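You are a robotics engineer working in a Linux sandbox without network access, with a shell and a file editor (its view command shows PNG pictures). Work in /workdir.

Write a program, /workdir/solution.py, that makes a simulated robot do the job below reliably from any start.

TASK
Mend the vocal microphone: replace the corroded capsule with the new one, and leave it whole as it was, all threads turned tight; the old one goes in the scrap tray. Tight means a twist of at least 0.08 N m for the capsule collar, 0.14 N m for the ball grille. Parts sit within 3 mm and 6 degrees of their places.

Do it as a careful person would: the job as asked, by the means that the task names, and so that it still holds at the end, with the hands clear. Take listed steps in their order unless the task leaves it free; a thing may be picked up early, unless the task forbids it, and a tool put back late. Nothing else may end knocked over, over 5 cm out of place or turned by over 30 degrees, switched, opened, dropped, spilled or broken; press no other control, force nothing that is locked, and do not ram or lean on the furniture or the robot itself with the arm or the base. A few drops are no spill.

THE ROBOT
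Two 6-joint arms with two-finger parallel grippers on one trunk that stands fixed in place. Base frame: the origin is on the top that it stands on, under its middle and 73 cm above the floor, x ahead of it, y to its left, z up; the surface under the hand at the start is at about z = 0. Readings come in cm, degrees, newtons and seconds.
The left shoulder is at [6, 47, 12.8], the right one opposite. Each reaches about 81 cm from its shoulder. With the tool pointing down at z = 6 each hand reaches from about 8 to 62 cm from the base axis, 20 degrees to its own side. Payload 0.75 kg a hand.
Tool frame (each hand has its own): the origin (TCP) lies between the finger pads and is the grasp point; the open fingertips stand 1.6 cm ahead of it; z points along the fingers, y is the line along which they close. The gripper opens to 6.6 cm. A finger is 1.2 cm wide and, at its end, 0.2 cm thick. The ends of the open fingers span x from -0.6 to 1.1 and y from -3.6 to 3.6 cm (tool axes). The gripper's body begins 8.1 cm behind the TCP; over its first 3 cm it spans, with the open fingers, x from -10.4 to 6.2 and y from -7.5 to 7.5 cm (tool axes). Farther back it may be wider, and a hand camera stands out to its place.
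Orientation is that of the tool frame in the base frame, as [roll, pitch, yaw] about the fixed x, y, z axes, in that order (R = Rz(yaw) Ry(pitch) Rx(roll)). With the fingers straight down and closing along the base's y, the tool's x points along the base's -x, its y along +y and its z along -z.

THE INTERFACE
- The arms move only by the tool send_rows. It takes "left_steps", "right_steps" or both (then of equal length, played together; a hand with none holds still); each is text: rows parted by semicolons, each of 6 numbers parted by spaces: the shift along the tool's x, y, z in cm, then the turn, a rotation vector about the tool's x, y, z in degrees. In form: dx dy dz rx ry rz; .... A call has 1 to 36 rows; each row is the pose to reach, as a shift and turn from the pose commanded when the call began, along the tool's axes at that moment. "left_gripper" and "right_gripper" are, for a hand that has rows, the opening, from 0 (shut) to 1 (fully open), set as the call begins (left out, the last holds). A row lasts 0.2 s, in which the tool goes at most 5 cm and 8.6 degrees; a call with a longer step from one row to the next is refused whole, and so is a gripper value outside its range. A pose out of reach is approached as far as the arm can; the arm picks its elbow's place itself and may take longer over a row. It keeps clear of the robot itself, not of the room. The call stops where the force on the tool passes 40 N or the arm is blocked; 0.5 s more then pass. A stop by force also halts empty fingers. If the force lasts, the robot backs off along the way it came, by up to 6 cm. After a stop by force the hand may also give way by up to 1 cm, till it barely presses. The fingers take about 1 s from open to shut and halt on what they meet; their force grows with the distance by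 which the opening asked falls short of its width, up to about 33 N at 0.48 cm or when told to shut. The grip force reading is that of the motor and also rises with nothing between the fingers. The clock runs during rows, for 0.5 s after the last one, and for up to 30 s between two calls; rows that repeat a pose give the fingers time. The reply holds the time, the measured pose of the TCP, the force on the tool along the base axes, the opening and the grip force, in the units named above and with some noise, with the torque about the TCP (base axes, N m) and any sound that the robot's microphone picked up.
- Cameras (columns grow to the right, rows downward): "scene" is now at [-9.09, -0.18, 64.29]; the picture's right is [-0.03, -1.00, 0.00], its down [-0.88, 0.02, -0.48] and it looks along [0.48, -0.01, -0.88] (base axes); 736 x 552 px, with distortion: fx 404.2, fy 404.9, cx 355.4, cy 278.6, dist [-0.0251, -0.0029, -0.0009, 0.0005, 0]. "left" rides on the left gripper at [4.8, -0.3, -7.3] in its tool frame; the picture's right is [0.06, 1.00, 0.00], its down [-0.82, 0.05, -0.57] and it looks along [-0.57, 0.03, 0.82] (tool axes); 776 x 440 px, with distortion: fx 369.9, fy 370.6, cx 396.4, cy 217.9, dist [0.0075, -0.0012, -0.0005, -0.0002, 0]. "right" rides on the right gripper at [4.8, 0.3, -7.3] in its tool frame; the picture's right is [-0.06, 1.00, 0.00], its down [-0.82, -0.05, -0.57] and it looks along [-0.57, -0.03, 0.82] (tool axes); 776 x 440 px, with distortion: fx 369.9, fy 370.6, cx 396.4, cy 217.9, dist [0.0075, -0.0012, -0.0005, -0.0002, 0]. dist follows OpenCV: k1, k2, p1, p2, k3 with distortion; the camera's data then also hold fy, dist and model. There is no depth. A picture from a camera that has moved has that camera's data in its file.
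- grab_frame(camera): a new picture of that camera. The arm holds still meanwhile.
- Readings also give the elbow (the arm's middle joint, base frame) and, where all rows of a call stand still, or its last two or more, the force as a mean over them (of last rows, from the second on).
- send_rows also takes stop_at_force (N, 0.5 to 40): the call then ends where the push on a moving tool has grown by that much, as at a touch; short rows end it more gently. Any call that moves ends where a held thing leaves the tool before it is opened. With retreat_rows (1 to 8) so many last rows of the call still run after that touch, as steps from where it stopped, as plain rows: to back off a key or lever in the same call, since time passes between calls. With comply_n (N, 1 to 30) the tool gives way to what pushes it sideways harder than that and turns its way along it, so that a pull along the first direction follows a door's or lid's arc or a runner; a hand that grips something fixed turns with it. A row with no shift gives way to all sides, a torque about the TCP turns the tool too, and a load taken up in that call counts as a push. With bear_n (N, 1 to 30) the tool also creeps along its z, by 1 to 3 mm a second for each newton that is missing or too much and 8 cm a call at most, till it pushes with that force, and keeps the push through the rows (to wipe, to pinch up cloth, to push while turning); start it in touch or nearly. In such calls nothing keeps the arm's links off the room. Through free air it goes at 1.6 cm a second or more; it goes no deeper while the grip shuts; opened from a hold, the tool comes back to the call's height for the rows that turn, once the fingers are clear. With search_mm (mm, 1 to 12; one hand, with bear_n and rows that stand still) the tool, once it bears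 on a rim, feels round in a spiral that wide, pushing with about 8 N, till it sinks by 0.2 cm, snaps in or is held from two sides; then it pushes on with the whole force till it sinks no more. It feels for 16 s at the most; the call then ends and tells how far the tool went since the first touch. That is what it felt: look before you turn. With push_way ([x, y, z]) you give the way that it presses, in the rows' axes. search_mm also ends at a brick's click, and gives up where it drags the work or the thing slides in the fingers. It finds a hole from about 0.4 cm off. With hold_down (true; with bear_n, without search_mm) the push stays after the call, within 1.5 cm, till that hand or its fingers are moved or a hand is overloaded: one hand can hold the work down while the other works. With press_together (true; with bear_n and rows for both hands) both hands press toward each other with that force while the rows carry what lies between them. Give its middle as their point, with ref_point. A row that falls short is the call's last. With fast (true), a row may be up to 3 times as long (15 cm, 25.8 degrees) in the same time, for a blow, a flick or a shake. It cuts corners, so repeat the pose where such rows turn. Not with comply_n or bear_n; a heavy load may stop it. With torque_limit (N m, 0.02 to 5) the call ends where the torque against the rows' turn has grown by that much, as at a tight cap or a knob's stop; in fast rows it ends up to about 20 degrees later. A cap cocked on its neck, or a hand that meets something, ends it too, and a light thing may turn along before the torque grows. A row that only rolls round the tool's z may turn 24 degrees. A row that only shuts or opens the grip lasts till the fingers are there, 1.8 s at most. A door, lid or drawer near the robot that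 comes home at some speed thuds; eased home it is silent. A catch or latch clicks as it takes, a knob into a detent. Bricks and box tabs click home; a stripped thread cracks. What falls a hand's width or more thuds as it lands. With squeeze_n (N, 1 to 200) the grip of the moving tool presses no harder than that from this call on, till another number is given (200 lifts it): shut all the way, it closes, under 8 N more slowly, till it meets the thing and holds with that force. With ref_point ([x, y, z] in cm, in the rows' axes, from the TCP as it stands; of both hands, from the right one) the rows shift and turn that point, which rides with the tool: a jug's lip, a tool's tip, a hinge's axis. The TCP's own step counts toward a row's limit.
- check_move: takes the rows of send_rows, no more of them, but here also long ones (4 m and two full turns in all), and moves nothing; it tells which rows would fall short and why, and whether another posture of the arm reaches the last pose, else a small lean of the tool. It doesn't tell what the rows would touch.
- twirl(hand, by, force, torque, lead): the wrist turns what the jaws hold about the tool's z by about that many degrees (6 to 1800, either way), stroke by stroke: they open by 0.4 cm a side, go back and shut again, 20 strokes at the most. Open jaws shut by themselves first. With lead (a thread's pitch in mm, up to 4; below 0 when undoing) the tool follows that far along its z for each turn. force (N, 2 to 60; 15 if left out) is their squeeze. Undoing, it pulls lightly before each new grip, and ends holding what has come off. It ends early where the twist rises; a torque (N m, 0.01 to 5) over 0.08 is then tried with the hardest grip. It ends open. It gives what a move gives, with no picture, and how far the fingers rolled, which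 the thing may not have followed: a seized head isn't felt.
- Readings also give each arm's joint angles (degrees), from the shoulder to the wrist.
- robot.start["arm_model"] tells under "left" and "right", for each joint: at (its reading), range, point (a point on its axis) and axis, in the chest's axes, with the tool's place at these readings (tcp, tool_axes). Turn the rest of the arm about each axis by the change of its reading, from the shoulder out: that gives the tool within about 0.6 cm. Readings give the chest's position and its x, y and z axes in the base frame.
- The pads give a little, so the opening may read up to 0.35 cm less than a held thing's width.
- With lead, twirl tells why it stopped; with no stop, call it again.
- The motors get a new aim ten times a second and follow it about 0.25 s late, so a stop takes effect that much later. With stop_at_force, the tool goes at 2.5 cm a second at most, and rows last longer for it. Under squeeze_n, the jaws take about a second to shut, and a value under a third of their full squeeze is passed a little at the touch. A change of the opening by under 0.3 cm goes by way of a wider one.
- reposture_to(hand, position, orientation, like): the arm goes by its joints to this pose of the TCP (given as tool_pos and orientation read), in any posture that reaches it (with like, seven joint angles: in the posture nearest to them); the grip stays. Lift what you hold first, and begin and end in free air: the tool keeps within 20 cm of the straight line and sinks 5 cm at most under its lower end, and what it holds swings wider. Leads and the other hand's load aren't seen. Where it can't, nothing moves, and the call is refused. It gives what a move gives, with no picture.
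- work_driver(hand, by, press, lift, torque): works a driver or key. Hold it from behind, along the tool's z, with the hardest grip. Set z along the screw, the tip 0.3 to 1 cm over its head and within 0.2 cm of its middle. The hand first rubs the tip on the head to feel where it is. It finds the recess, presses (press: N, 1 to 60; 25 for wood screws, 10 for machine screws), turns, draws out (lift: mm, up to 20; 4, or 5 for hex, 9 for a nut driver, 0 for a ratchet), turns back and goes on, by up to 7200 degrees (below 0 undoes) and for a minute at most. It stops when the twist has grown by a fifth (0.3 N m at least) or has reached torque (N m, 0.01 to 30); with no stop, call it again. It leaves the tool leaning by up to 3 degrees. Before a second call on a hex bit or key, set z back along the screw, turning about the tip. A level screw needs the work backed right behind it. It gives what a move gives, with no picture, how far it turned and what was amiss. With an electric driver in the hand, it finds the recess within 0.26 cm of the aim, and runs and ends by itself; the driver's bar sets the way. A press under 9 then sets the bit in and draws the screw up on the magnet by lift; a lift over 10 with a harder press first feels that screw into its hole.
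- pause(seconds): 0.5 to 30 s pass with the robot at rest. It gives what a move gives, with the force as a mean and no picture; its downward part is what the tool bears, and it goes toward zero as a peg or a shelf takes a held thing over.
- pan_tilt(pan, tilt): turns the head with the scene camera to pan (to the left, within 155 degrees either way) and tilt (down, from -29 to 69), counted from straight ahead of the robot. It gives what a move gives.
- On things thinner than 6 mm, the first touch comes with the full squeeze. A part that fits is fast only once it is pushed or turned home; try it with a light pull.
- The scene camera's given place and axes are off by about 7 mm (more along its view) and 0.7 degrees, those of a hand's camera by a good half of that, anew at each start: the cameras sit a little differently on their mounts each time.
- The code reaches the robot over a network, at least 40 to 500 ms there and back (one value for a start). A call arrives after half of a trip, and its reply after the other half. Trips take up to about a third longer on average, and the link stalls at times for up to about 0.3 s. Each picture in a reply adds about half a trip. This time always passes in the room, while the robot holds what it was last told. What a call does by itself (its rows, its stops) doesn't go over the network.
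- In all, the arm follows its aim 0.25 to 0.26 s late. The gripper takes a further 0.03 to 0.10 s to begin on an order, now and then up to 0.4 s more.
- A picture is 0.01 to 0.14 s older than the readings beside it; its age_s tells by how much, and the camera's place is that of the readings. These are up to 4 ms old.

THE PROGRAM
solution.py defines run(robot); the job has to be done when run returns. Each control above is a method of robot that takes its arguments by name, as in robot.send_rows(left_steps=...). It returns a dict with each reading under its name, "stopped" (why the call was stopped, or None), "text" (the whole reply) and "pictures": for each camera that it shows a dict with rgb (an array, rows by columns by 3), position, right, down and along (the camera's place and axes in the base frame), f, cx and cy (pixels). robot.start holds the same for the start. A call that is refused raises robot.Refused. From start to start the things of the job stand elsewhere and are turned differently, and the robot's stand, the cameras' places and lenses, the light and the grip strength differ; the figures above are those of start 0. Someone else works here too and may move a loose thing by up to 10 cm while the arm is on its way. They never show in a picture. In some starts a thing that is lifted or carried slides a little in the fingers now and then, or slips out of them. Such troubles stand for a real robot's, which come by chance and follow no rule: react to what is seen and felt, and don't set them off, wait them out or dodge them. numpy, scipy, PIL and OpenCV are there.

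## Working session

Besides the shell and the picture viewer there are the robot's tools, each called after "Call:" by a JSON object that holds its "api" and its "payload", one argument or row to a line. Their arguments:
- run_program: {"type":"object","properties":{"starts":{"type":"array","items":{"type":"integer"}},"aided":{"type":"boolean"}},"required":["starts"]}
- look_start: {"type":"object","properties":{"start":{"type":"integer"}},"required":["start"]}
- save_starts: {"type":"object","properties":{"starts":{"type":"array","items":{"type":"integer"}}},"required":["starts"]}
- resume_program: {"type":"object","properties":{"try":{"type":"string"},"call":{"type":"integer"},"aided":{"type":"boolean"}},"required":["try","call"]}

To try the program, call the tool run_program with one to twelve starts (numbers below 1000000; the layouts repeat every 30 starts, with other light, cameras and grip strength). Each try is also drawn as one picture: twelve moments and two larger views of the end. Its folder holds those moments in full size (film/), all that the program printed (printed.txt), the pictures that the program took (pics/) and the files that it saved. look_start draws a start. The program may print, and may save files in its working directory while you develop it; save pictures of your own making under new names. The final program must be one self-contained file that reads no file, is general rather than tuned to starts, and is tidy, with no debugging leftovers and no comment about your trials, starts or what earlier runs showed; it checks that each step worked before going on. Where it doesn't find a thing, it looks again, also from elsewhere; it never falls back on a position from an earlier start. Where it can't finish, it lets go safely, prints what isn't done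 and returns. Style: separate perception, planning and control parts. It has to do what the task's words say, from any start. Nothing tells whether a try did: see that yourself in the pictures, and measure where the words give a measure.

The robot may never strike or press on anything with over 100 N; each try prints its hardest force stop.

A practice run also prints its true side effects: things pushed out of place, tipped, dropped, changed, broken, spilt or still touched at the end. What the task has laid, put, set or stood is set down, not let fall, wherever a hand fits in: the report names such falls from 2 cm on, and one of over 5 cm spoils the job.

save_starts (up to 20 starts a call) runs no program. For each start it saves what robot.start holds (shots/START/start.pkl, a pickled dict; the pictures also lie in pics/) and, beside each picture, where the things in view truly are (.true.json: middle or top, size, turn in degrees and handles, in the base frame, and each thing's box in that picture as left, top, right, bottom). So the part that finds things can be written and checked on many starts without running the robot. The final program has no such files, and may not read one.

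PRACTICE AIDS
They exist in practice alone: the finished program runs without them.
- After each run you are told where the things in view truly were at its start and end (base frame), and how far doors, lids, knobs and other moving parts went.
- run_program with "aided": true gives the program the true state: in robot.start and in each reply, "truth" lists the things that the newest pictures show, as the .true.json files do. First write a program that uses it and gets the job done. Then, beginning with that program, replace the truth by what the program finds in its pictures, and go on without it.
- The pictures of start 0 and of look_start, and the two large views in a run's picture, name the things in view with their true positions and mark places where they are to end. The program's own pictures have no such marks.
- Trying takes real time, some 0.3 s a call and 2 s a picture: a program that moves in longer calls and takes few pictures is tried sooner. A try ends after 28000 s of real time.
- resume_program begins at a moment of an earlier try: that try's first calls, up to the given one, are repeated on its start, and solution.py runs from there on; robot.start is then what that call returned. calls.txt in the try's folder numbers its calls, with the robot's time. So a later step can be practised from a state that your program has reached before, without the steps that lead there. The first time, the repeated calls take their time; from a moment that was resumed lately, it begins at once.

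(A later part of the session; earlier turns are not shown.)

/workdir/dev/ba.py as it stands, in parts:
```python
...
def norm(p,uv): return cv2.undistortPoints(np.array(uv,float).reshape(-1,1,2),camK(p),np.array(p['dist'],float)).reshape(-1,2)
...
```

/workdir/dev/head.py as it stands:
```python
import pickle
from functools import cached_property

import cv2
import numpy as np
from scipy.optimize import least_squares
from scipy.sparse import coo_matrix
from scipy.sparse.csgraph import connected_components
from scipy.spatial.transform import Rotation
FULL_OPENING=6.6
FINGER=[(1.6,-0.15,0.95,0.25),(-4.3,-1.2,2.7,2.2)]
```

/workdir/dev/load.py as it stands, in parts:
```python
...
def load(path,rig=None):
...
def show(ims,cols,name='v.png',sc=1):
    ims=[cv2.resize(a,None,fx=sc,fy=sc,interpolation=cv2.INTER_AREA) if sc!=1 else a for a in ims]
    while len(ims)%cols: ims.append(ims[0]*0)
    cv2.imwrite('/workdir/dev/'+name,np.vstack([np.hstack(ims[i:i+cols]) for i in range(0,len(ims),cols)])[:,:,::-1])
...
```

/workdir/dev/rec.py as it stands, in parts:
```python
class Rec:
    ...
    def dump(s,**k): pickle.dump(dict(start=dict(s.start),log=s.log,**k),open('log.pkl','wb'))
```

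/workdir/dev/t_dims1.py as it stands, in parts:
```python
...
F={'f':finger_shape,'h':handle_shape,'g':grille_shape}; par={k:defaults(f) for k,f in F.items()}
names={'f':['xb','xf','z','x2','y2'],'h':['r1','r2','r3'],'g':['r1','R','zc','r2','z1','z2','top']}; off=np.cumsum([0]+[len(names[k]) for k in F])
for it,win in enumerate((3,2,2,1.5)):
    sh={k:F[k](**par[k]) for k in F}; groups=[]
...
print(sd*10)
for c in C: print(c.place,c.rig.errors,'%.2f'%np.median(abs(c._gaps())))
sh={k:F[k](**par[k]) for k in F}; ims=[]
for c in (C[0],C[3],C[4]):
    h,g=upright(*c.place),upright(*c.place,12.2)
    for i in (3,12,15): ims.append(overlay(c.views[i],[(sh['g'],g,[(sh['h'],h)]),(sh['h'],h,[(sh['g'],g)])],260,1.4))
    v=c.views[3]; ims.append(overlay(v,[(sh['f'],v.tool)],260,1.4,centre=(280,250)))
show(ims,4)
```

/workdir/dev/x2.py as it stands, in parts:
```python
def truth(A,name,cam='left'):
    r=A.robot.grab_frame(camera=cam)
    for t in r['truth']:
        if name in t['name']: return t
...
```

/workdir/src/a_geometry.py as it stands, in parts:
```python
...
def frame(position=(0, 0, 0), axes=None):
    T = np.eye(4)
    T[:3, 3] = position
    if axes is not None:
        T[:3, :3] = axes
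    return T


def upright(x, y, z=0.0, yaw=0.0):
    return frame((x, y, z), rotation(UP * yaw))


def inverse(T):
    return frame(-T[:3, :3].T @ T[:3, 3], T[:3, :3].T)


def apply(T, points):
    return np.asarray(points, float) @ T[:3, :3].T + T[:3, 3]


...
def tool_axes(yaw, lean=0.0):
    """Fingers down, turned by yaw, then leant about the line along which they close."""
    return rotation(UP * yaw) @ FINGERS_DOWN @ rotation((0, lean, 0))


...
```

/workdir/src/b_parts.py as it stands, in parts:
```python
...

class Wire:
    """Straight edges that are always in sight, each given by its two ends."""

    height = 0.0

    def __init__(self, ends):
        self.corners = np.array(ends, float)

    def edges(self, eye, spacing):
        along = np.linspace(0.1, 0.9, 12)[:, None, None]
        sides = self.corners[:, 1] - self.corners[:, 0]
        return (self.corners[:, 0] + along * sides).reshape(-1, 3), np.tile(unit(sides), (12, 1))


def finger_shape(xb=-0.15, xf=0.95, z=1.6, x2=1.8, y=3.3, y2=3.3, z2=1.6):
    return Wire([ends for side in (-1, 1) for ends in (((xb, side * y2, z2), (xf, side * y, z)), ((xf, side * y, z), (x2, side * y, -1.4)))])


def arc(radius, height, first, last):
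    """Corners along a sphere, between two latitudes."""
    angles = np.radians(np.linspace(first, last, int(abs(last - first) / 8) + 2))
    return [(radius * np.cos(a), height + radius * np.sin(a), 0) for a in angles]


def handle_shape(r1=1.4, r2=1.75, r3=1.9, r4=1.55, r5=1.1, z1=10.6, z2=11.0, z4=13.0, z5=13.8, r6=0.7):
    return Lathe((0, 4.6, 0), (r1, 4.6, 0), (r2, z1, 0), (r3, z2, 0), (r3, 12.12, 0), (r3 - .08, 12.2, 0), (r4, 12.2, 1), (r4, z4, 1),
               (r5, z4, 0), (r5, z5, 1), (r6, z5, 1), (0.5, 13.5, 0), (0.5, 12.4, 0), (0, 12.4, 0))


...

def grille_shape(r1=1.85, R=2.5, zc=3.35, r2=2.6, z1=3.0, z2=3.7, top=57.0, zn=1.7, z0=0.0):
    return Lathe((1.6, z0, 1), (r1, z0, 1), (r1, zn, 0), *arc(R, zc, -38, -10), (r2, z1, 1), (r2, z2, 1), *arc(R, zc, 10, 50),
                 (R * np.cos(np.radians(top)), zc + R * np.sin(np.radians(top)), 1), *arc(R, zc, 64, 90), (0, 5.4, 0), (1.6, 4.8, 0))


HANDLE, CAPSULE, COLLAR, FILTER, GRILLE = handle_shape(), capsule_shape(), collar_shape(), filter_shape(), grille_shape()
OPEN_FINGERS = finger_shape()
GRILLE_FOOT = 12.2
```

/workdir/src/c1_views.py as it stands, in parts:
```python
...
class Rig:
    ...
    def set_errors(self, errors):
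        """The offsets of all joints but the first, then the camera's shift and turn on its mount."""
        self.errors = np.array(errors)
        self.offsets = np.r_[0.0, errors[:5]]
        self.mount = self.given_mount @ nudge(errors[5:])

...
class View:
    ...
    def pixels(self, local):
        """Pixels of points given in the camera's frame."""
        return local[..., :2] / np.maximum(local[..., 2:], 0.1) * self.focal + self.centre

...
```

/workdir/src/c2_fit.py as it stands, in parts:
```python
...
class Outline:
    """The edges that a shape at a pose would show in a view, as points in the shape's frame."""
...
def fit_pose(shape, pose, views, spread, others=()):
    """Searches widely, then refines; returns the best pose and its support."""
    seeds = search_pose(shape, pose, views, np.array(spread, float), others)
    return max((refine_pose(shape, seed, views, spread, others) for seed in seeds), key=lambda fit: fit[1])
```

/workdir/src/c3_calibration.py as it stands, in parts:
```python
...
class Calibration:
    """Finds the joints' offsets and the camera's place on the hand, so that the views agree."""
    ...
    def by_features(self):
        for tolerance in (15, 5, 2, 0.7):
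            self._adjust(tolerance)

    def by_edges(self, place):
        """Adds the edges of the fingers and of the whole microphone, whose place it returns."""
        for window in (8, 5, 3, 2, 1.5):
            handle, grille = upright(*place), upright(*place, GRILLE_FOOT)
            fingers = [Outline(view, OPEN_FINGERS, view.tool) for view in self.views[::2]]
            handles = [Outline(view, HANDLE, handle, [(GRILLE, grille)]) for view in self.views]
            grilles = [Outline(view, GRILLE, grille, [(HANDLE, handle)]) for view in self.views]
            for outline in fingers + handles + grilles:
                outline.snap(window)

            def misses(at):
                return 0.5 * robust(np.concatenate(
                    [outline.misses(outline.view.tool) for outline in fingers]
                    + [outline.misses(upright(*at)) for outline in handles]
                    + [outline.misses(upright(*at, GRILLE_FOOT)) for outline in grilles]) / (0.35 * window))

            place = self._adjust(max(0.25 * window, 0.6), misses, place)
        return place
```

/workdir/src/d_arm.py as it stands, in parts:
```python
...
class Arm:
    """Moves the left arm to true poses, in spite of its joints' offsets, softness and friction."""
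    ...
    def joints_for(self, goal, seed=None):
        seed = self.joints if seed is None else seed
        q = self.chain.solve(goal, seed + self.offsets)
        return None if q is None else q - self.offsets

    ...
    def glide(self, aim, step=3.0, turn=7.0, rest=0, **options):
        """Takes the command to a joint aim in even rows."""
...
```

View /workdir/dev/v.png

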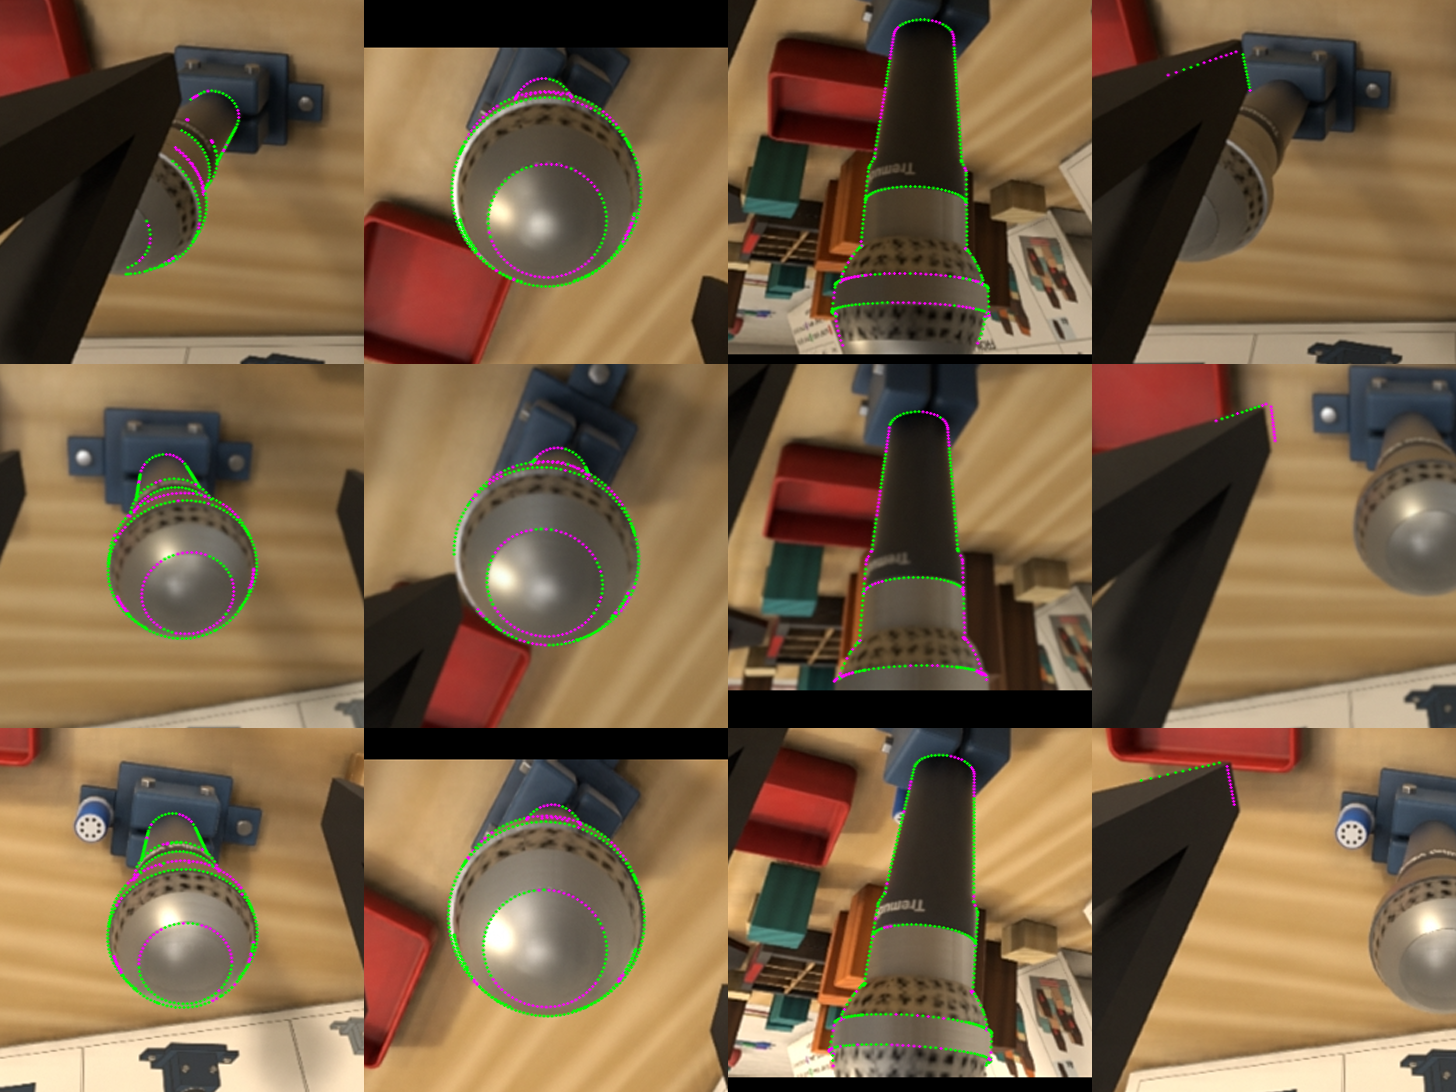

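```bash
cd /workdir && python3 - <<'EOF'
s=open('src/b_parts.py').read()
i=s.index('def finger_shape'); j=s.index('def arc(')
s=s[:i]+'''def finger_shape(xb=-0.17, xf=0.9, z=1.6, x2=-0.7, y=3.3):
    return Wire([((xb, side * y, z), (x, side * y, h)) for side in (-1, 1) for x, h in ((xf, z), (x2, -1.4))])


'''+s[j:]
s=s.replace("r1=1.85, R=2.5, zc=3.35, r2=2.6, z1=3.0, z2=3.7, top=57.0","r1=1.9, R=2.53, zc=3.33, r2=2.61, z1=2.92, z2=3.72, top=54.0").replace("r1=1.4, r2=1.75, r3=1.9","r1=1.37, r2=1.72, r3=1.9")
open('src/b_parts.py','w').write(s)
EOF
cd dev && sed -i "s/'f':\['xb','xf','z','x2','y2'\]/'f':['xb','z','x2']/; s/(3,2,2,1.5)/(5,3,2,1.5)/; s/np.median(abs(c._gaps()))/np.median(abs(c._gaps())[abs(c._gaps())<2])/" t_dims1.py && sed -i "s/    for i in (3,12,15): ims.*/    pass/; s/for c in (C\[0\],C\[3\],C\[4\]):/for c in C:/; s/v=c.views\[3\]; ims.append(overlay(v,\[(sh\['f'\],v.tool)\],260,1.4,centre=(280,250)))/v=c.views[8]; ims+=[overlay(v,[(sh['f'],v.tool)],150,2,centre=(x,230)) for x in (260,530)]/; s/show(ims,4)/show(ims,6)/" t_dims1.py && OMP_NUM_THREADS=1 python3 t_dims1.py
```

```text
0 [19.8, 0.0] [20.25 -0.  ] [ 0.04 -0.39 -0.32 -0.85 -0.96  0.23 -0.27 -0.15  0.02  1.09 -1.14] 11.5
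1 [14.8, 5.0] [15.86  5.38] [ 0.45 -0.17 -3.63 -0.35 -0.19 -0.32  0.19  0.48 -0.12  0.84 -1.07] 10.8
3 [19.8, 0.0] [19.95  0.66] [ 0.49  0.16 -3.09  1.3   2.72  0.1  -0.48  0.08  0.24 -2.01  1.78] 11.6
17 [19.8, 10.0] [19.4  10.51] [ 0.2   0.59 -3.68  2.74  1.02  0.22 -0.15 -0.97  0.   -0.02  0.06] 11.9
21 [19.8, 10.0] [19.99 10.08] [ 0.19 -0.13 -0.07 -0.09  6.65  0.63 -0.19  0.18  0.21 -1.15  1.43] 12.0
22 [19.8, 0.0] [18.98 -0.54] [ 0.37 -0.69  3.75  0.23  1.9   0.27  0.18 -0.35 -0.09 -0.49 -0.09] 11.7
{'f': {'xb': -0.174, 'z': 1.729, 'x2': -0.675}, 'h': {'r1': 1.365, 'r2': 1.718, 'r3': 1.892}, 'g': {'r1': 1.899, 'R': 2.532, 'zc': 3.332, 'r2': 2.608, 'z1': 2.916, 'z2': 3.722, 'top': 54.072}}
{'f': {'xb': -0.176, 'z': 1.755, 'x2': -0.674}, 'h': {'r1': 1.365, 'r2': 1.719, 'r3': 1.893}, 'g': {'r1': 1.898, 'R': 2.532, 'zc': 3.334, 'r2': 2.609, 'z1': 2.919, 'z2': 3.721, 'top': 54.072}}
{'f': {'xb': -0.179, 'z': 1.759, 'x2': -0.67}, 'h': {'r1': 1.367, 'r2': 1.719, 'r3': 1.895}, 'g': {'r1': 1.898, 'R': 2.53, 'zc': 3.335, 'r2': 2.61, 'z1': 2.923, 'z2': 3.721, 'top': 54.061}}
{'f': '0.65', 'h': '0.53', 'g': '0.61'}
{'f': '0.50', 'h': '0.65', 'g': '0.65'}
{'f': '0.54', 'h': '0.53', 'g': '0.59'}
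{'f': '0.45', 'h': '0.48', 'g': '0.52'}
{'f': '0.68', 'h': '0.57', 'g': '0.63'}
{'f': '0.49', 'h': '0.57', 'g': '0.60'}
{'f': {'xb': -0.173, 'z': 1.759, 'x2': -0.666}, 'h': {'r1': 1.37, 'r2': 1.72, 'r3': 1.897}, 'g': {'r1': 1.897, 'R': 2.528, 'zc': 3.339, 'r2': 2.611, 'z1': 2.925, 'z2': 3.722, 'top': 54.029}}
[0.06 0.07 0.06 0.03 0.04 0.03 0.03 0.02 0.05 0.01 0.06 0.05 0.52]
[20.24  0.02] [-0.21 -0.28 -0.31 -0.9  -0.74  0.25 -0.36 -0.04 -0.03  0.96 -0.97] 0.25
[15.85  5.39] [ 0.36 -0.15 -3.62 -0.35 -0.09 -0.33  0.16  0.54 -0.13  0.8  -0.99] 0.23
[19.95  0.66] [ 0.5   0.16 -3.09  1.3   2.52  0.09 -0.47  0.06  0.24 -1.91  1.62] 0.28
[19.38 10.52] [ 0.08  0.61 -3.67  2.75  0.28  0.11 -0.21 -0.92 -0.04  0.46 -0.55] 0.37
[19.99 10.08] [ 0.2  -0.13 -0.07 -0.1   6.6   0.62 -0.18  0.17  0.21 -1.12  1.4 ] 0.27
[18.98 -0.52] [ 0.25 -0.66  3.75  0.25  2.5   0.34  0.12 -0.27 -0.13 -0.86  0.37] 0.31
```

View /workdir/dev/v.png

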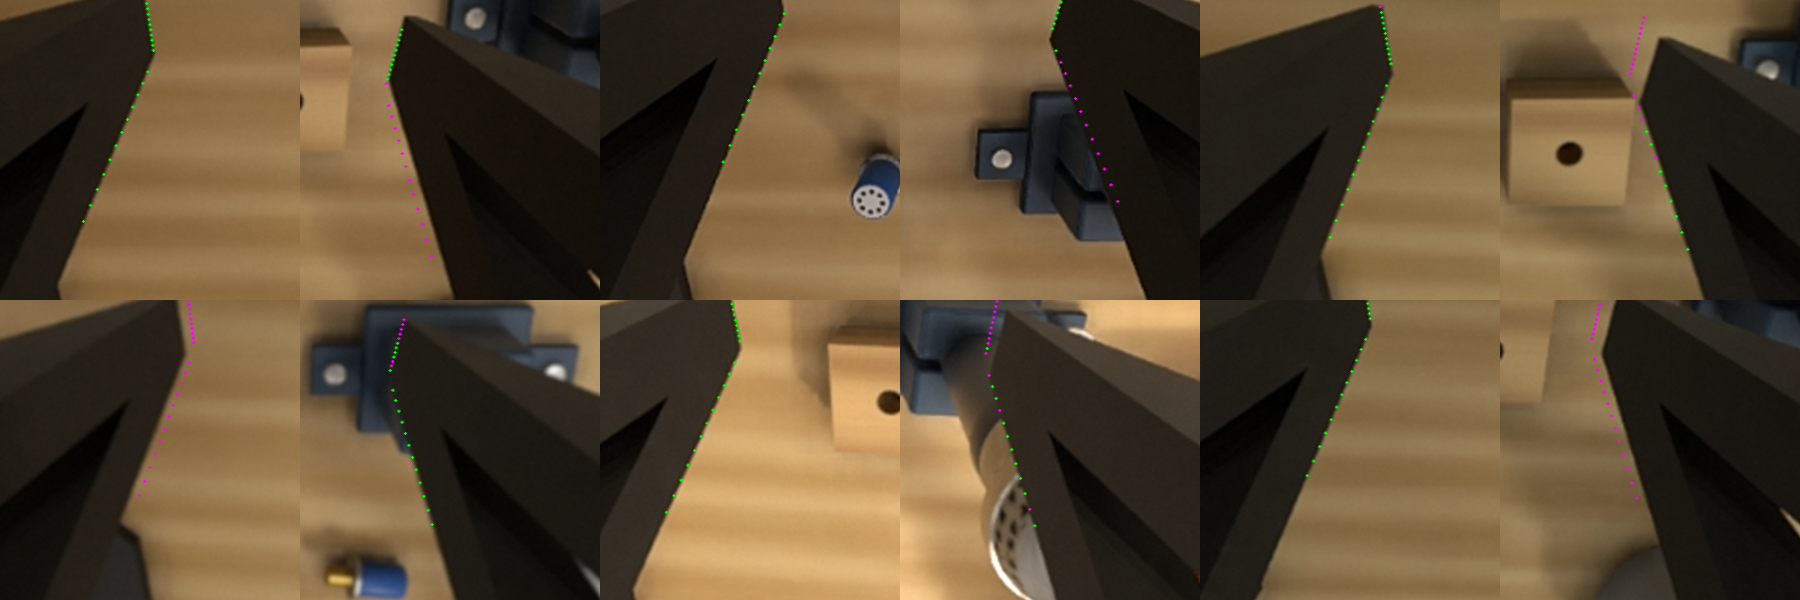

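```bash
cd /workdir/dev && cat > t_dims2.py <<'EOF'
from dims import *
E=pickle.load(open('cal24.pkl','rb')); V=[]
OPEN_FINGERS.edges=lambda eye,sp:(np.zeros((1,3))+[0,0,-50],np.array([[1.,0,0]]))
import load as L
E2={}
for s in [0,1,3,17,21,22]:
    d,rig,views=load(f'../runs/024_start{s}'); rig.set_errors(E[s]); T={k:t for v in views for k,t in v.truth.items()}
    c=Calibration(rig)
    for v in views: c.add(v)
    xy=T['ball grille']['centre'][:2]; g,_=fit_pose(GRILLE,upright(*xy,12.2),views,[1.5,1.5,.5,0,0,0]); rig.errors[[4,9,10]]=0; c.by_features(); c.place=c.by_edges(g[:2,3]); E2[s]=(rig.errors,c.place)
    v=views[0]; G=np.percentile([w.rgb.max(2) for w in views],70,axis=0); G=cv2.GaussianBlur(G,(0,0),.6); out=[]
    def scan(rows,side):
        P=[]
        for r in rows:
            c0=int(v.centre[0]); line=G[r,c0::side][:200]; gr=-np.gradient(line); i=gr.argmax(); w=np.maximum(gr[i-2:i+3],0); P.append((c0+side*(w@np.arange(i-2,i+3))/w.sum(),r))
        return np.array(P)
    for side in(-1,1):
        px=v.pixels(apply(inverse(rig.mount),[(-.17,side*3.3,1.6),(.9,side*3.3,1.6)])); y0,y1=px[:,1].astype(int)
        a=scan(range(y1+10,y0-8),side); b=scan(range(y0+10,y0+80),side); pa,pb=np.polyfit(a[:,1],a[:,0],1),np.polyfit(b[:,1],b[:,0],1); yc=(pb[1]-pa[1])/(pa[0]-pb[0]); out.append((np.polyval(pa,yc),yc))
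    rays=v.rays(out)@rig.mount[:3,:3].T; o=rig.mount[:3,3]
    # corners: common scale so that they lie 6.6 apart with equal z
    P=o+rays*((1.6-o[2])/rays[:,2:]); k=6.6/np.linalg.norm(P[1]-P[0]); P=o+(P-o)*k
    print(s,rig.errors,c.place,'corner mid',P.mean(0),'yaw %.2f'%np.degrees(np.arctan2(P[1,0]-P[0,0],P[1,1]-P[0,1])),'w %.3f'%np.mean([w.width for w in views]),v.focal)
pickle.dump(E2,open('cal24b.pkl','wb'))
EOF
OMP_NUM_THREADS=1 python3 t_dims2.py
```

```text
0 [-0.02 -0.35 -0.31 -0.87  0.57  0.35 -0.28 -0.13 -0.    0.24  0.11] [20.24  0.  ] corner mid [-0.06 -0.01  1.64] yaw -0.01 w 6.600 [369.9 370.6]
1 [ 0.37 -0.16 -3.61 -0.34  1.17 -0.23  0.15  0.54 -0.12  0.08  0.04] [15.85  5.39] corner mid [-0.24 -0.07  1.61] yaw 0.20 w 6.610 [369.9 370.6]
3 [ 0.37  0.23 -3.1   1.27  0.1  -0.11 -0.53  0.11  0.17 -0.54 -0.37] [19.95  0.68] corner mid [-0.16  0.12  1.52] yaw 0.08 w 6.590 [369.9 370.6]
17 [ 0.09  0.61 -3.67  2.75  0.95  0.17 -0.2  -0.92 -0.04  0.08  0.  ] [19.38 10.52] corner mid [-0.11 -0.08  1.56] yaw -0.08 w 6.610 [369.9 370.6]
21 [ 0.19 -0.14 -0.07 -0.09  4.64  0.46 -0.21  0.17  0.21 -0.01 -0.21] [19.99 10.08] corner mid [-0.21  0.07  1.6 ] yaw -0.22 w 6.570 [369.9 370.6]
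22 [ 0.22 -0.65  3.75  0.23  1.62  0.27  0.1  -0.25 -0.14 -0.37 -0.34] [18.98 -0.51] corner mid [-0.09  0.1   1.51] yaw -0.14 w 6.590 [369.9 370.6]
```

```bash
cd /workdir && python3 - <<'EOF'
s=open('src/b_parts.py').read()
i=s.index('class Wire'); j=s.index('def arc(')
s=s[:i]+s[j:]; s=s.replace("OPEN_FINGERS = finger_shape()\n","")
open('src/b_parts.py','w').write(s)
s=open('src/c3_calibration.py').read()
s=s.replace('''            fingers = [Outline(view, OPEN_FINGERS, view.tool) for view in self.views[::2]]\n''','').replace("fingers + handles","handles").replace('''                    [outline.misses(outline.view.tool) for outline in fingers]
                    + [''','''                    [''').replace("of the fingers and of the whole","of the whole")
open('src/c3_calibration.py','w').write(s)
EOF
ls runs/011_start8/pics | wc -l; ls runs/011_start8/pics | tail -42 | tr '\n' ' '; ls runs/02[0-3]_start8/pics | tr '\n' ' '; cat dev/mont.py
```

```text
46
136_right.json 136_right.png 144_right.json 144_right.png 152_right.json 152_right.png 160_right.json 160_right.png 167_right.json 167_right.png 175_right.json 175_right.png 183_right.json 183_right.png 185_right.json 185_right.png 186_left.json 186_left.png 192_left.json 192_left.png 197_left.json 197_left.png 200_right.json 200_right.png 207_left.json 207_left.png 213_left.json 213_left.png 217_right.json 217_right.png 218_left.json 218_left.png 220_right.json 220_right.png 227_left.json 227_left.png 231_left.json 231_left.png 235_right.json 235_right.png 242_left.json 242_left.png runs/020_start8/pics: 322_left.json 322_left.png 330_left.json 330_left.png 335_left.json 335_left.png 342_left.json 342_left.png 348_left.json 348_left.png 357_left.json 357_left.png 362_left.json 362_left.png 368_left.json 368_left.png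 370_left.json 370_left.png 372_left.json 372_left.png 375_left.json 375_left.png 377_left.json 377_left.png 379_left.json 379_left.png 381_left.json 381_left.png 383_left.json 383_left.png 385_left.json 385_left.png 387_left.json 387_left.png 389_left.json 389_left.png 391_left.json 391_left.png 393_left.json 393_left.png 395_left.json 395_left.png 397_left.json 397_left.png 399_left.json 399_left.png 401_left.json 401_left.png 403_left.json 403_left.png 405_left.json 405_left.png 407_left.json 407_left.png 409_left.json 409_left.png 411_left.json 411_left.png 413_left.json 413_left.png 415_left.json 415_left.png 417_left.json 417_left.png 420_left.json 420_left.png 422_left.json 422_left.png 424_left.json 424_left.png 426_left.json 426_left.png 428_left.json 428_left.png 430_left.json 430_left.png 432_left.json 432_left.png 434_left.json 434_left.png 436_left.json 436_left.png 437_left.json 437_left.png  runs/021_start8/pics: 404_left.json 404_left.png 408_left.json 408_left.png 413_left.json 413_left.png 421_left.json 421_left.png 430_left.json 430_left.png 433_left.json 433_left.png 435_left.json 435_left.png 447_left.json 447_left.png 450_left.json 450_left.png 462_left.json 462_left.png 464_left.json 464_left.png 476_left.json 476_left.png 478_left.json 478_left.png 490_left.json 490_left.png 492_left.json 492_left.png 505_left.json 505_left.png 507_left.json 507_left.png 517_left.json 517_left.png 519_left.json 519_left.png  runs/022_start8/pics: 451_left.json 451_left.png 455_left.json 455_left.png 464_left.json 464_left.png 475_left.json 475_left.png 484_left.json 484_left.png 497_left.json 497_left.png 499_left.json 499_left.png 512_left.json 512_left.png 514_left.json 514_left.png 527_left.json 527_left.png 529_left.json 529_left.png 544_left.json 544_left.png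 546_left.json 546_left.png 554_left.json 554_left.png 556_left.json 556_left.png 570_left.json 570_left.png 573_left.json 573_left.png 586_left.json 586_left.png 588_left.json 588_left.png  runs/023_start8/pics: 501_left.json 501_left.png 509_left.json 509_left.png 515_left.json 515_left.png 524_left.json 524_left.png 530_left.json 530_left.png 535_left.json 535_left.png 541_left.json 541_left.png 550_left.json 550_left.png 552_left.json 552_left.png 554_left.json 554_left.png 556_left.json 556_left.png 558_left.json 558_left.png 560_left.json 560_left.png 562_left.json 562_left.png 564_left.json 564_left.png 566_left.json 566_left.png 568_left.json 568_left.png 570_left.json 570_left.png 572_left.json 572_left.png 574_left.json 574_left.png 576_left.json 576_left.png 578_left.json 578_left.png 581_left.json 581_left.png 583_left.json 583_left.png 585_left.json 585_left.png 587_left.json 587_left.png 589_left.json 589_left.png 591_left.json 591_left.png 593_left.json 593_left.png 595_left.json 595_left.png 597_left.json 597_left.png 598_left.json 598_left.png 601_left.json 601_left.png import sys,glob,cv2,numpy as np,os
# mont.py rundir cols scale pattern... ; right camera pictures are turned upright
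d=sys.argv[1]; cols=int(sys.argv[2]); sc=float(sys.argv[3])
fs=[f for p in sys.argv[4:] for f in sorted(glob.glob(f'{d}/pics/{p}.png'))]
crop=os.environ.get('CROP'); ims=[]
for f in fs:
    a=cv2.imread(f)
    if 'right' in os.path.basename(f): a=cv2.rotate(a,cv2.ROTATE_180)
    if 'scene' in os.path.basename(f): a=cv2.copyMakeBorder(a[40:480],0,0,20,20,0)
    if crop: x0,y0,x1,y1=map(int,crop.split(',')); a=a[y0:y1,x0:x1]
    a=cv2.resize(a,None,fx=sc,fy=sc,interpolation=cv2.INTER_CUBIC if sc>1 else cv2.INTER_AREA)
    cv2.putText(a,os.path.basename(f)[:-4],(4,14),0,.5,(0,255,0),1); ims.append(a)
while len(ims)%cols: ims.append(ims[0]*0)
cv2.imwrite('/workdir/dev/v.png',np.vstack([np.hstack(ims[i:i+cols]) for i in range(0,len(ims),cols)]))
```

```bash
cd /workdir && python3 - <<'EOF'
import cv2,numpy as np
fs=['011_start8/pics/186_left','011_start8/pics/207_left','011_start8/pics/231_left','011_start8/pics/242_left','020_start8/pics/322_left','020_start8/pics/335_left','020_start8/pics/362_left','020_start8/pics/368_left','022_start8/pics/464_left','022_start8/pics/475_left','023_start8/pics/515_left','023_start8/pics/541_left']
ims=[cv2.imread(f'runs/{f}.png')[:,168:628] for f in fs]
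cv2.imwrite('dev/v.png',np.vstack([np.hstack(ims[i:i+4]) for i in (0,4,8)]))
EOF
```

```text
(no output)
```

View /workdir/dev/v.png

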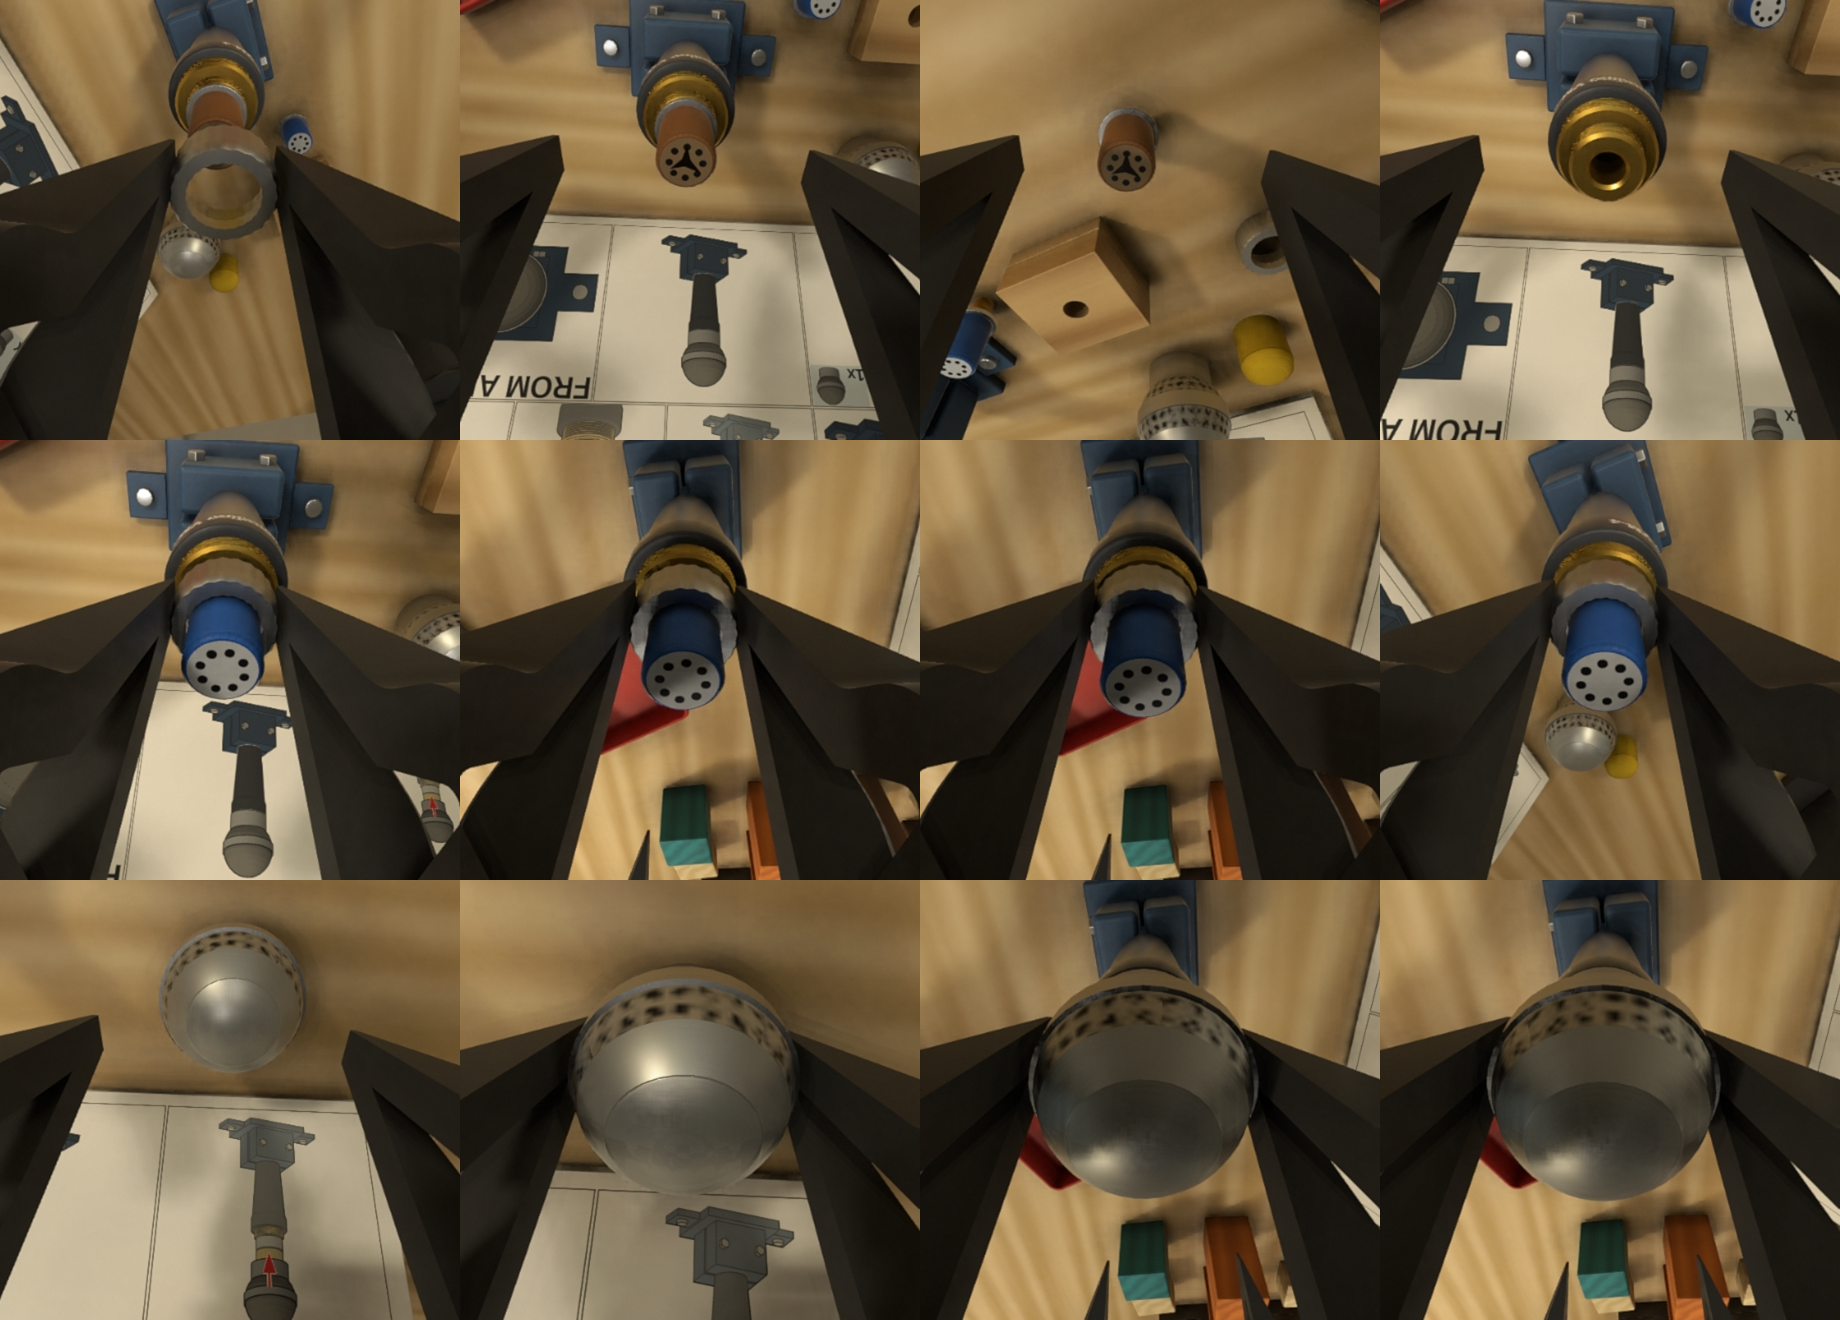

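```bash
cd /workdir/dev && cat > t_col.py <<'EOF'
from load import *
def logc(rgb):
    L=np.log(cv2.GaussianBlur(rgb.astype(np.float32),(0,0),1.2)+6); return np.dstack([L[...,0]-L[...,1],L[...,2]-L[...,1],L[...,1]])
ims=[]
def scatter(C,rgb,txt):
    a=np.full((420,460,3),255,np.uint8); x=np.clip((C[:,0]*160+200),0,459).astype(int); y=np.clip((210-C[:,1]*130),0,419).astype(int)
    for g in np.arange(-1.5,1.6,.5): a[:,int(np.clip(200+g*160,0,459))]=200; a[int(np.clip(210-g*130,0,419))]=200
    a[y,x]=rgb; cv2.putText(a,txt,(4,16),0,.5,(0,0,0),1); return a
for s in [0,1,3,17,21,22]:
    d,rig,views=load(f'../runs/024_start{s}'); C=np.concatenate([logc(v.rgb)[v.clear>0][::3] for v in views[:11]]); rgb=np.concatenate([v.rgb[v.clear>0][::3] for v in views[:11]])
    m=np.median(C,0); ims.append(scatter(C-m,rgb,f'{s} {m}'))
for g in ('011_start8/pics/2[134]*left','02[012]_start8/pics/4[05]*left'):
    I=[cv2.imread(f)[:,:,::-1] for f in glob.glob(f'../runs/{g}.png')]; C=np.concatenate([logc(i).reshape(-1,3) for i in I]); rgb=np.concatenate([i.reshape(-1,3) for i in I]); k=rgb.max(1)>60; m=np.median(logc(cv2.imread('../runs/011_start8/pics/231_left.png')[:130,:,::-1]).reshape(-1,3),0)
    ims.append(scatter(C[k]-m,rgb[k],f'8 {m}'))
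show(ims,4)
EOF
python3 t_col.py
```

```text
(no output)
```

View /workdir/dev/v.png

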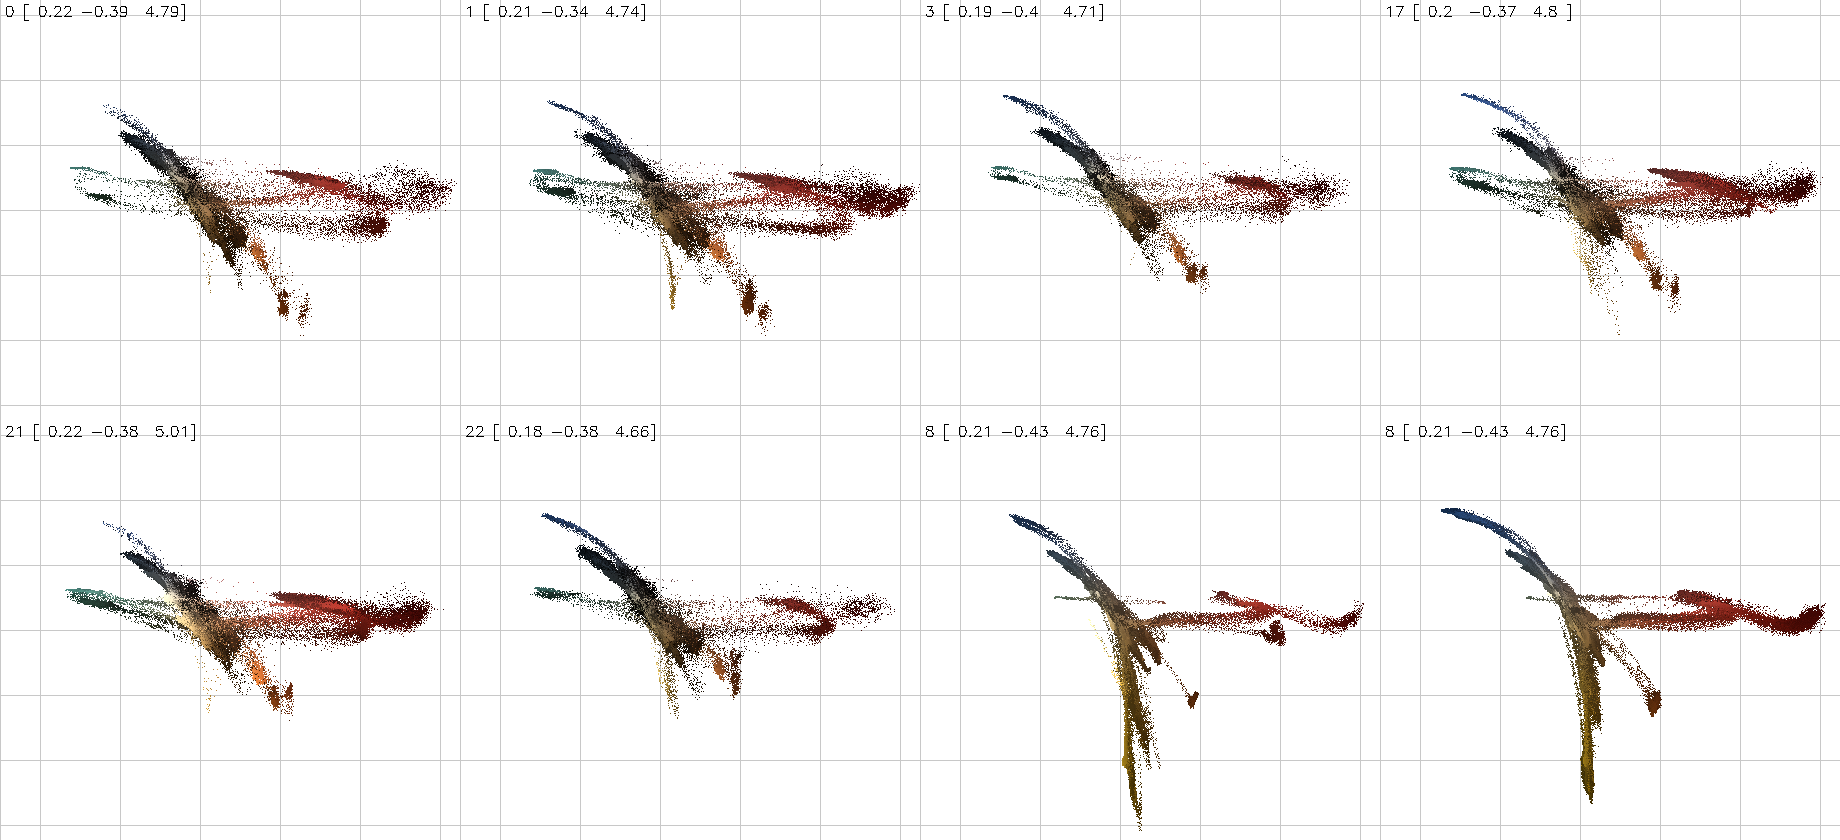

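```bash
cd /workdir && cat > dev/exp_fric.py <<'EOF'
def run(robot):
    A=Arm(robot); L=[]
    def go(aim,**k):
        a0,q0=A.aim.copy(),A.joints.copy(); A.glide(aim,**k); L.append((a0,q0,A.aim.copy(),A.joints.copy(),A.reply['left_ft_force'],A.reply['left_ft_torque'],A.reply['t']))
    rng=np.random.default_rng(1)
    for P in [(14,22,26),(12,24,14)]:
        go(A.joints_for(frame(P,tool_axes(-30))))
        for sgn in (1,-1,1,-1):
            for i in range(9): go(A.aim+sgn*np.array([.15,.3,.25,.15,.15,.15]))
        for i in range(14): go(A.aim+rng.normal(0,1,6)*[.6,1.2,1,.6,.6,.6])
        go(A.aim); go(A.aim,rest=3)
    pickle.dump(L,open('fric.pkl','wb'))
EOF
cat dev/head.py src/a_geometry.py src/d_arm.py dev/exp_fric.py > solution.py
```

```text
(no output)
```

Call:
{"api": "run_program", "payload": {
  "starts": [0,1]
}}

```text
start 0: the program ran to its end; ended at 105 s after 106 calls; force stops 0; side effects: none; picture: runs/026_start0/film.png
truly, at the start (base frame, cm): new capsule middle [20.2, 18.7, 2.0], turned 160.0 degrees; ball grille middle [19.8, 0.0, 15.1], turned -90.0 degrees; scrap tray top [18.8, -13.9, 0.4], turned -82.0 degrees; long block middle [24.8, -35.5, 4.0], turned -83.0 degrees; extra long block middle [40.8, -35.5, 5.3], turned -91.0 degrees; diffuser frame middle [27.3, -52.0, 1.6], turned -90.0 degrees; capsule stand middle [16.8, 13.0, 1.3], turned -90.0 degrees; short block middle [32.8, -35.5, 1.5], turned -91.0 degrees; microphone leaflet middle [48.1, 2.4, 13.3], turned -85.0 degrees; extra long block middle [32.8, -27.5, 5.3], turned -85.0 degrees; long block middle [24.8, -27.5, 4.0], turned -94.0 degrees; short block middle [16.8, -35.5, 1.5], turned -83.0 degrees; diffuser leaflet middle [56.7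, -52.0, 13.3], turned -90.0 degrees; medium block middle [24.8, -68.5, 2.8], turned -99.0 degrees; medium block middle [16.8, -27.5, 2.8], turned -88.0 degrees; short block middle [40.8, -27.5, 1.5], turned -94.0 degrees
truly, at the end (base frame, cm): new capsule middle [20.2, 18.7, 2.0], turned 160.0 degrees; ball grille middle [19.8, 0.0, 15.1], turned -90.0 degrees; scrap tray top [18.8, -13.9, 0.4], turned -82.0 degrees; capsule stand middle [16.8, 13.0, 1.3], turned -90.0 degrees; long block middle [24.8, -35.5, 4.0], turned -83.0 degrees; extra long block middle [40.8, -35.5, 5.3], turned -91.0 degrees; diffuser frame middle [27.3, -52.0, 1.6], turned -90.0 degrees; short block middle [32.8, -35.5, 1.5], turned -91.0 degrees; extra long block middle [32.8, -27.5, 5.3], turned -85.0 degrees; long block middle [24.8, -27.5, 4.0], turned -94.0 degrees; short block middle [16.8, -35.5, 1.5], turned -83.0 degrees; diffuser leaflet middle [56.7, -52.0, 13.3], turned -90.0 degrees; medium block middle [24.8, -68.5, 2.8], turned -99.0 degrees; medium block middle [16.8, -27.5, 2.8], turned -88.0 degrees; short block middle [40.8, -27.5, 1.5], turned -94.0 degrees; scrap tray middle [18.8, -13.9, 1.4], turned -82.0 degrees

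start 1: the program ran to its end; ended at 97 s after 106 calls; force stops 0; side effects: none; picture: runs/026_start1/film.png
truly, at the start (base frame, cm): new capsule middle [14.5, 26.0, 2.0], turned 81.0 degrees; ball grille middle [14.8, 5.0, 15.1], turned -90.0 degrees; scrap tray top [16.8, -10.4, 0.4], turned -73.0 degrees; microphone leaflet middle [40.5, 13.5, 13.3], turned -81.0 degrees; diffuser leaflet middle [51.7, -47.0, 13.3], turned -90.0 degrees; diffuser frame middle [22.3, -47.0, 1.6], turned -90.0 degrees; extra long block middle [35.8, -30.5, 5.3], turned -91.0 degrees; long block middle [19.8, -30.5, 4.0], turned -83.0 degrees; short block middle [27.8, -30.5, 1.5], turned -91.0 degrees; medium block middle [19.8, -63.5, 2.8], turned -99.0 degrees; capsule stand middle [11.8, 18.0, 1.3], turned -90.0 degrees; extra long block middle [27.8, -22.5, 5.3], turned -85.0 degrees; long block middle [19.8, -22.5, 4.0], turned -94.0 degrees; short block middle [11.8, -30.5, 1.5], turned -83.0 degrees; short block middle [35.8, -22.5, 1.5], turned -94.0 degrees; medium block middle [11.8, -22.5, 2.8], turned -88.0 degrees
truly, at the end (base frame, cm): new capsule middle [14.5, 26.0, 2.0], turned 81.0 degrees; ball grille middle [14.8, 5.0, 15.1], turned -90.0 degrees; scrap tray top [16.8, -10.4, 0.4], turned -73.0 degrees; capsule stand middle [11.8, 18.0, 1.3], turned -90.0 degrees; microphone leaflet middle [40.5, 13.5, 13.3], turned -81.0 degrees; diffuser leaflet middle [51.7, -47.0, 13.3], turned -90.0 degrees; extra long block middle [35.8, -30.5, 5.3], turned -91.0 degrees; diffuser frame middle [22.3, -47.0, 1.6], turned -90.0 degrees; long block middle [19.8, -30.5, 4.0], turned -83.0 degrees; scrap tray middle [16.8, -10.4,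 1.4], turned -73.0 degrees; short block middle [27.8, -30.5, 1.5], turned -91.0 degrees; medium block middle [19.8, -63.5, 2.8], turned -99.0 degrees; extra long block middle [27.8, -22.5, 5.3], turned -85.0 degrees; long block middle [19.8, -22.5, 4.0], turned -94.0 degrees; short block middle [11.8, -30.5, 1.5], turned -83.0 degrees; short block middle [35.8, -22.5, 1.5], turned -94.0 degrees
```

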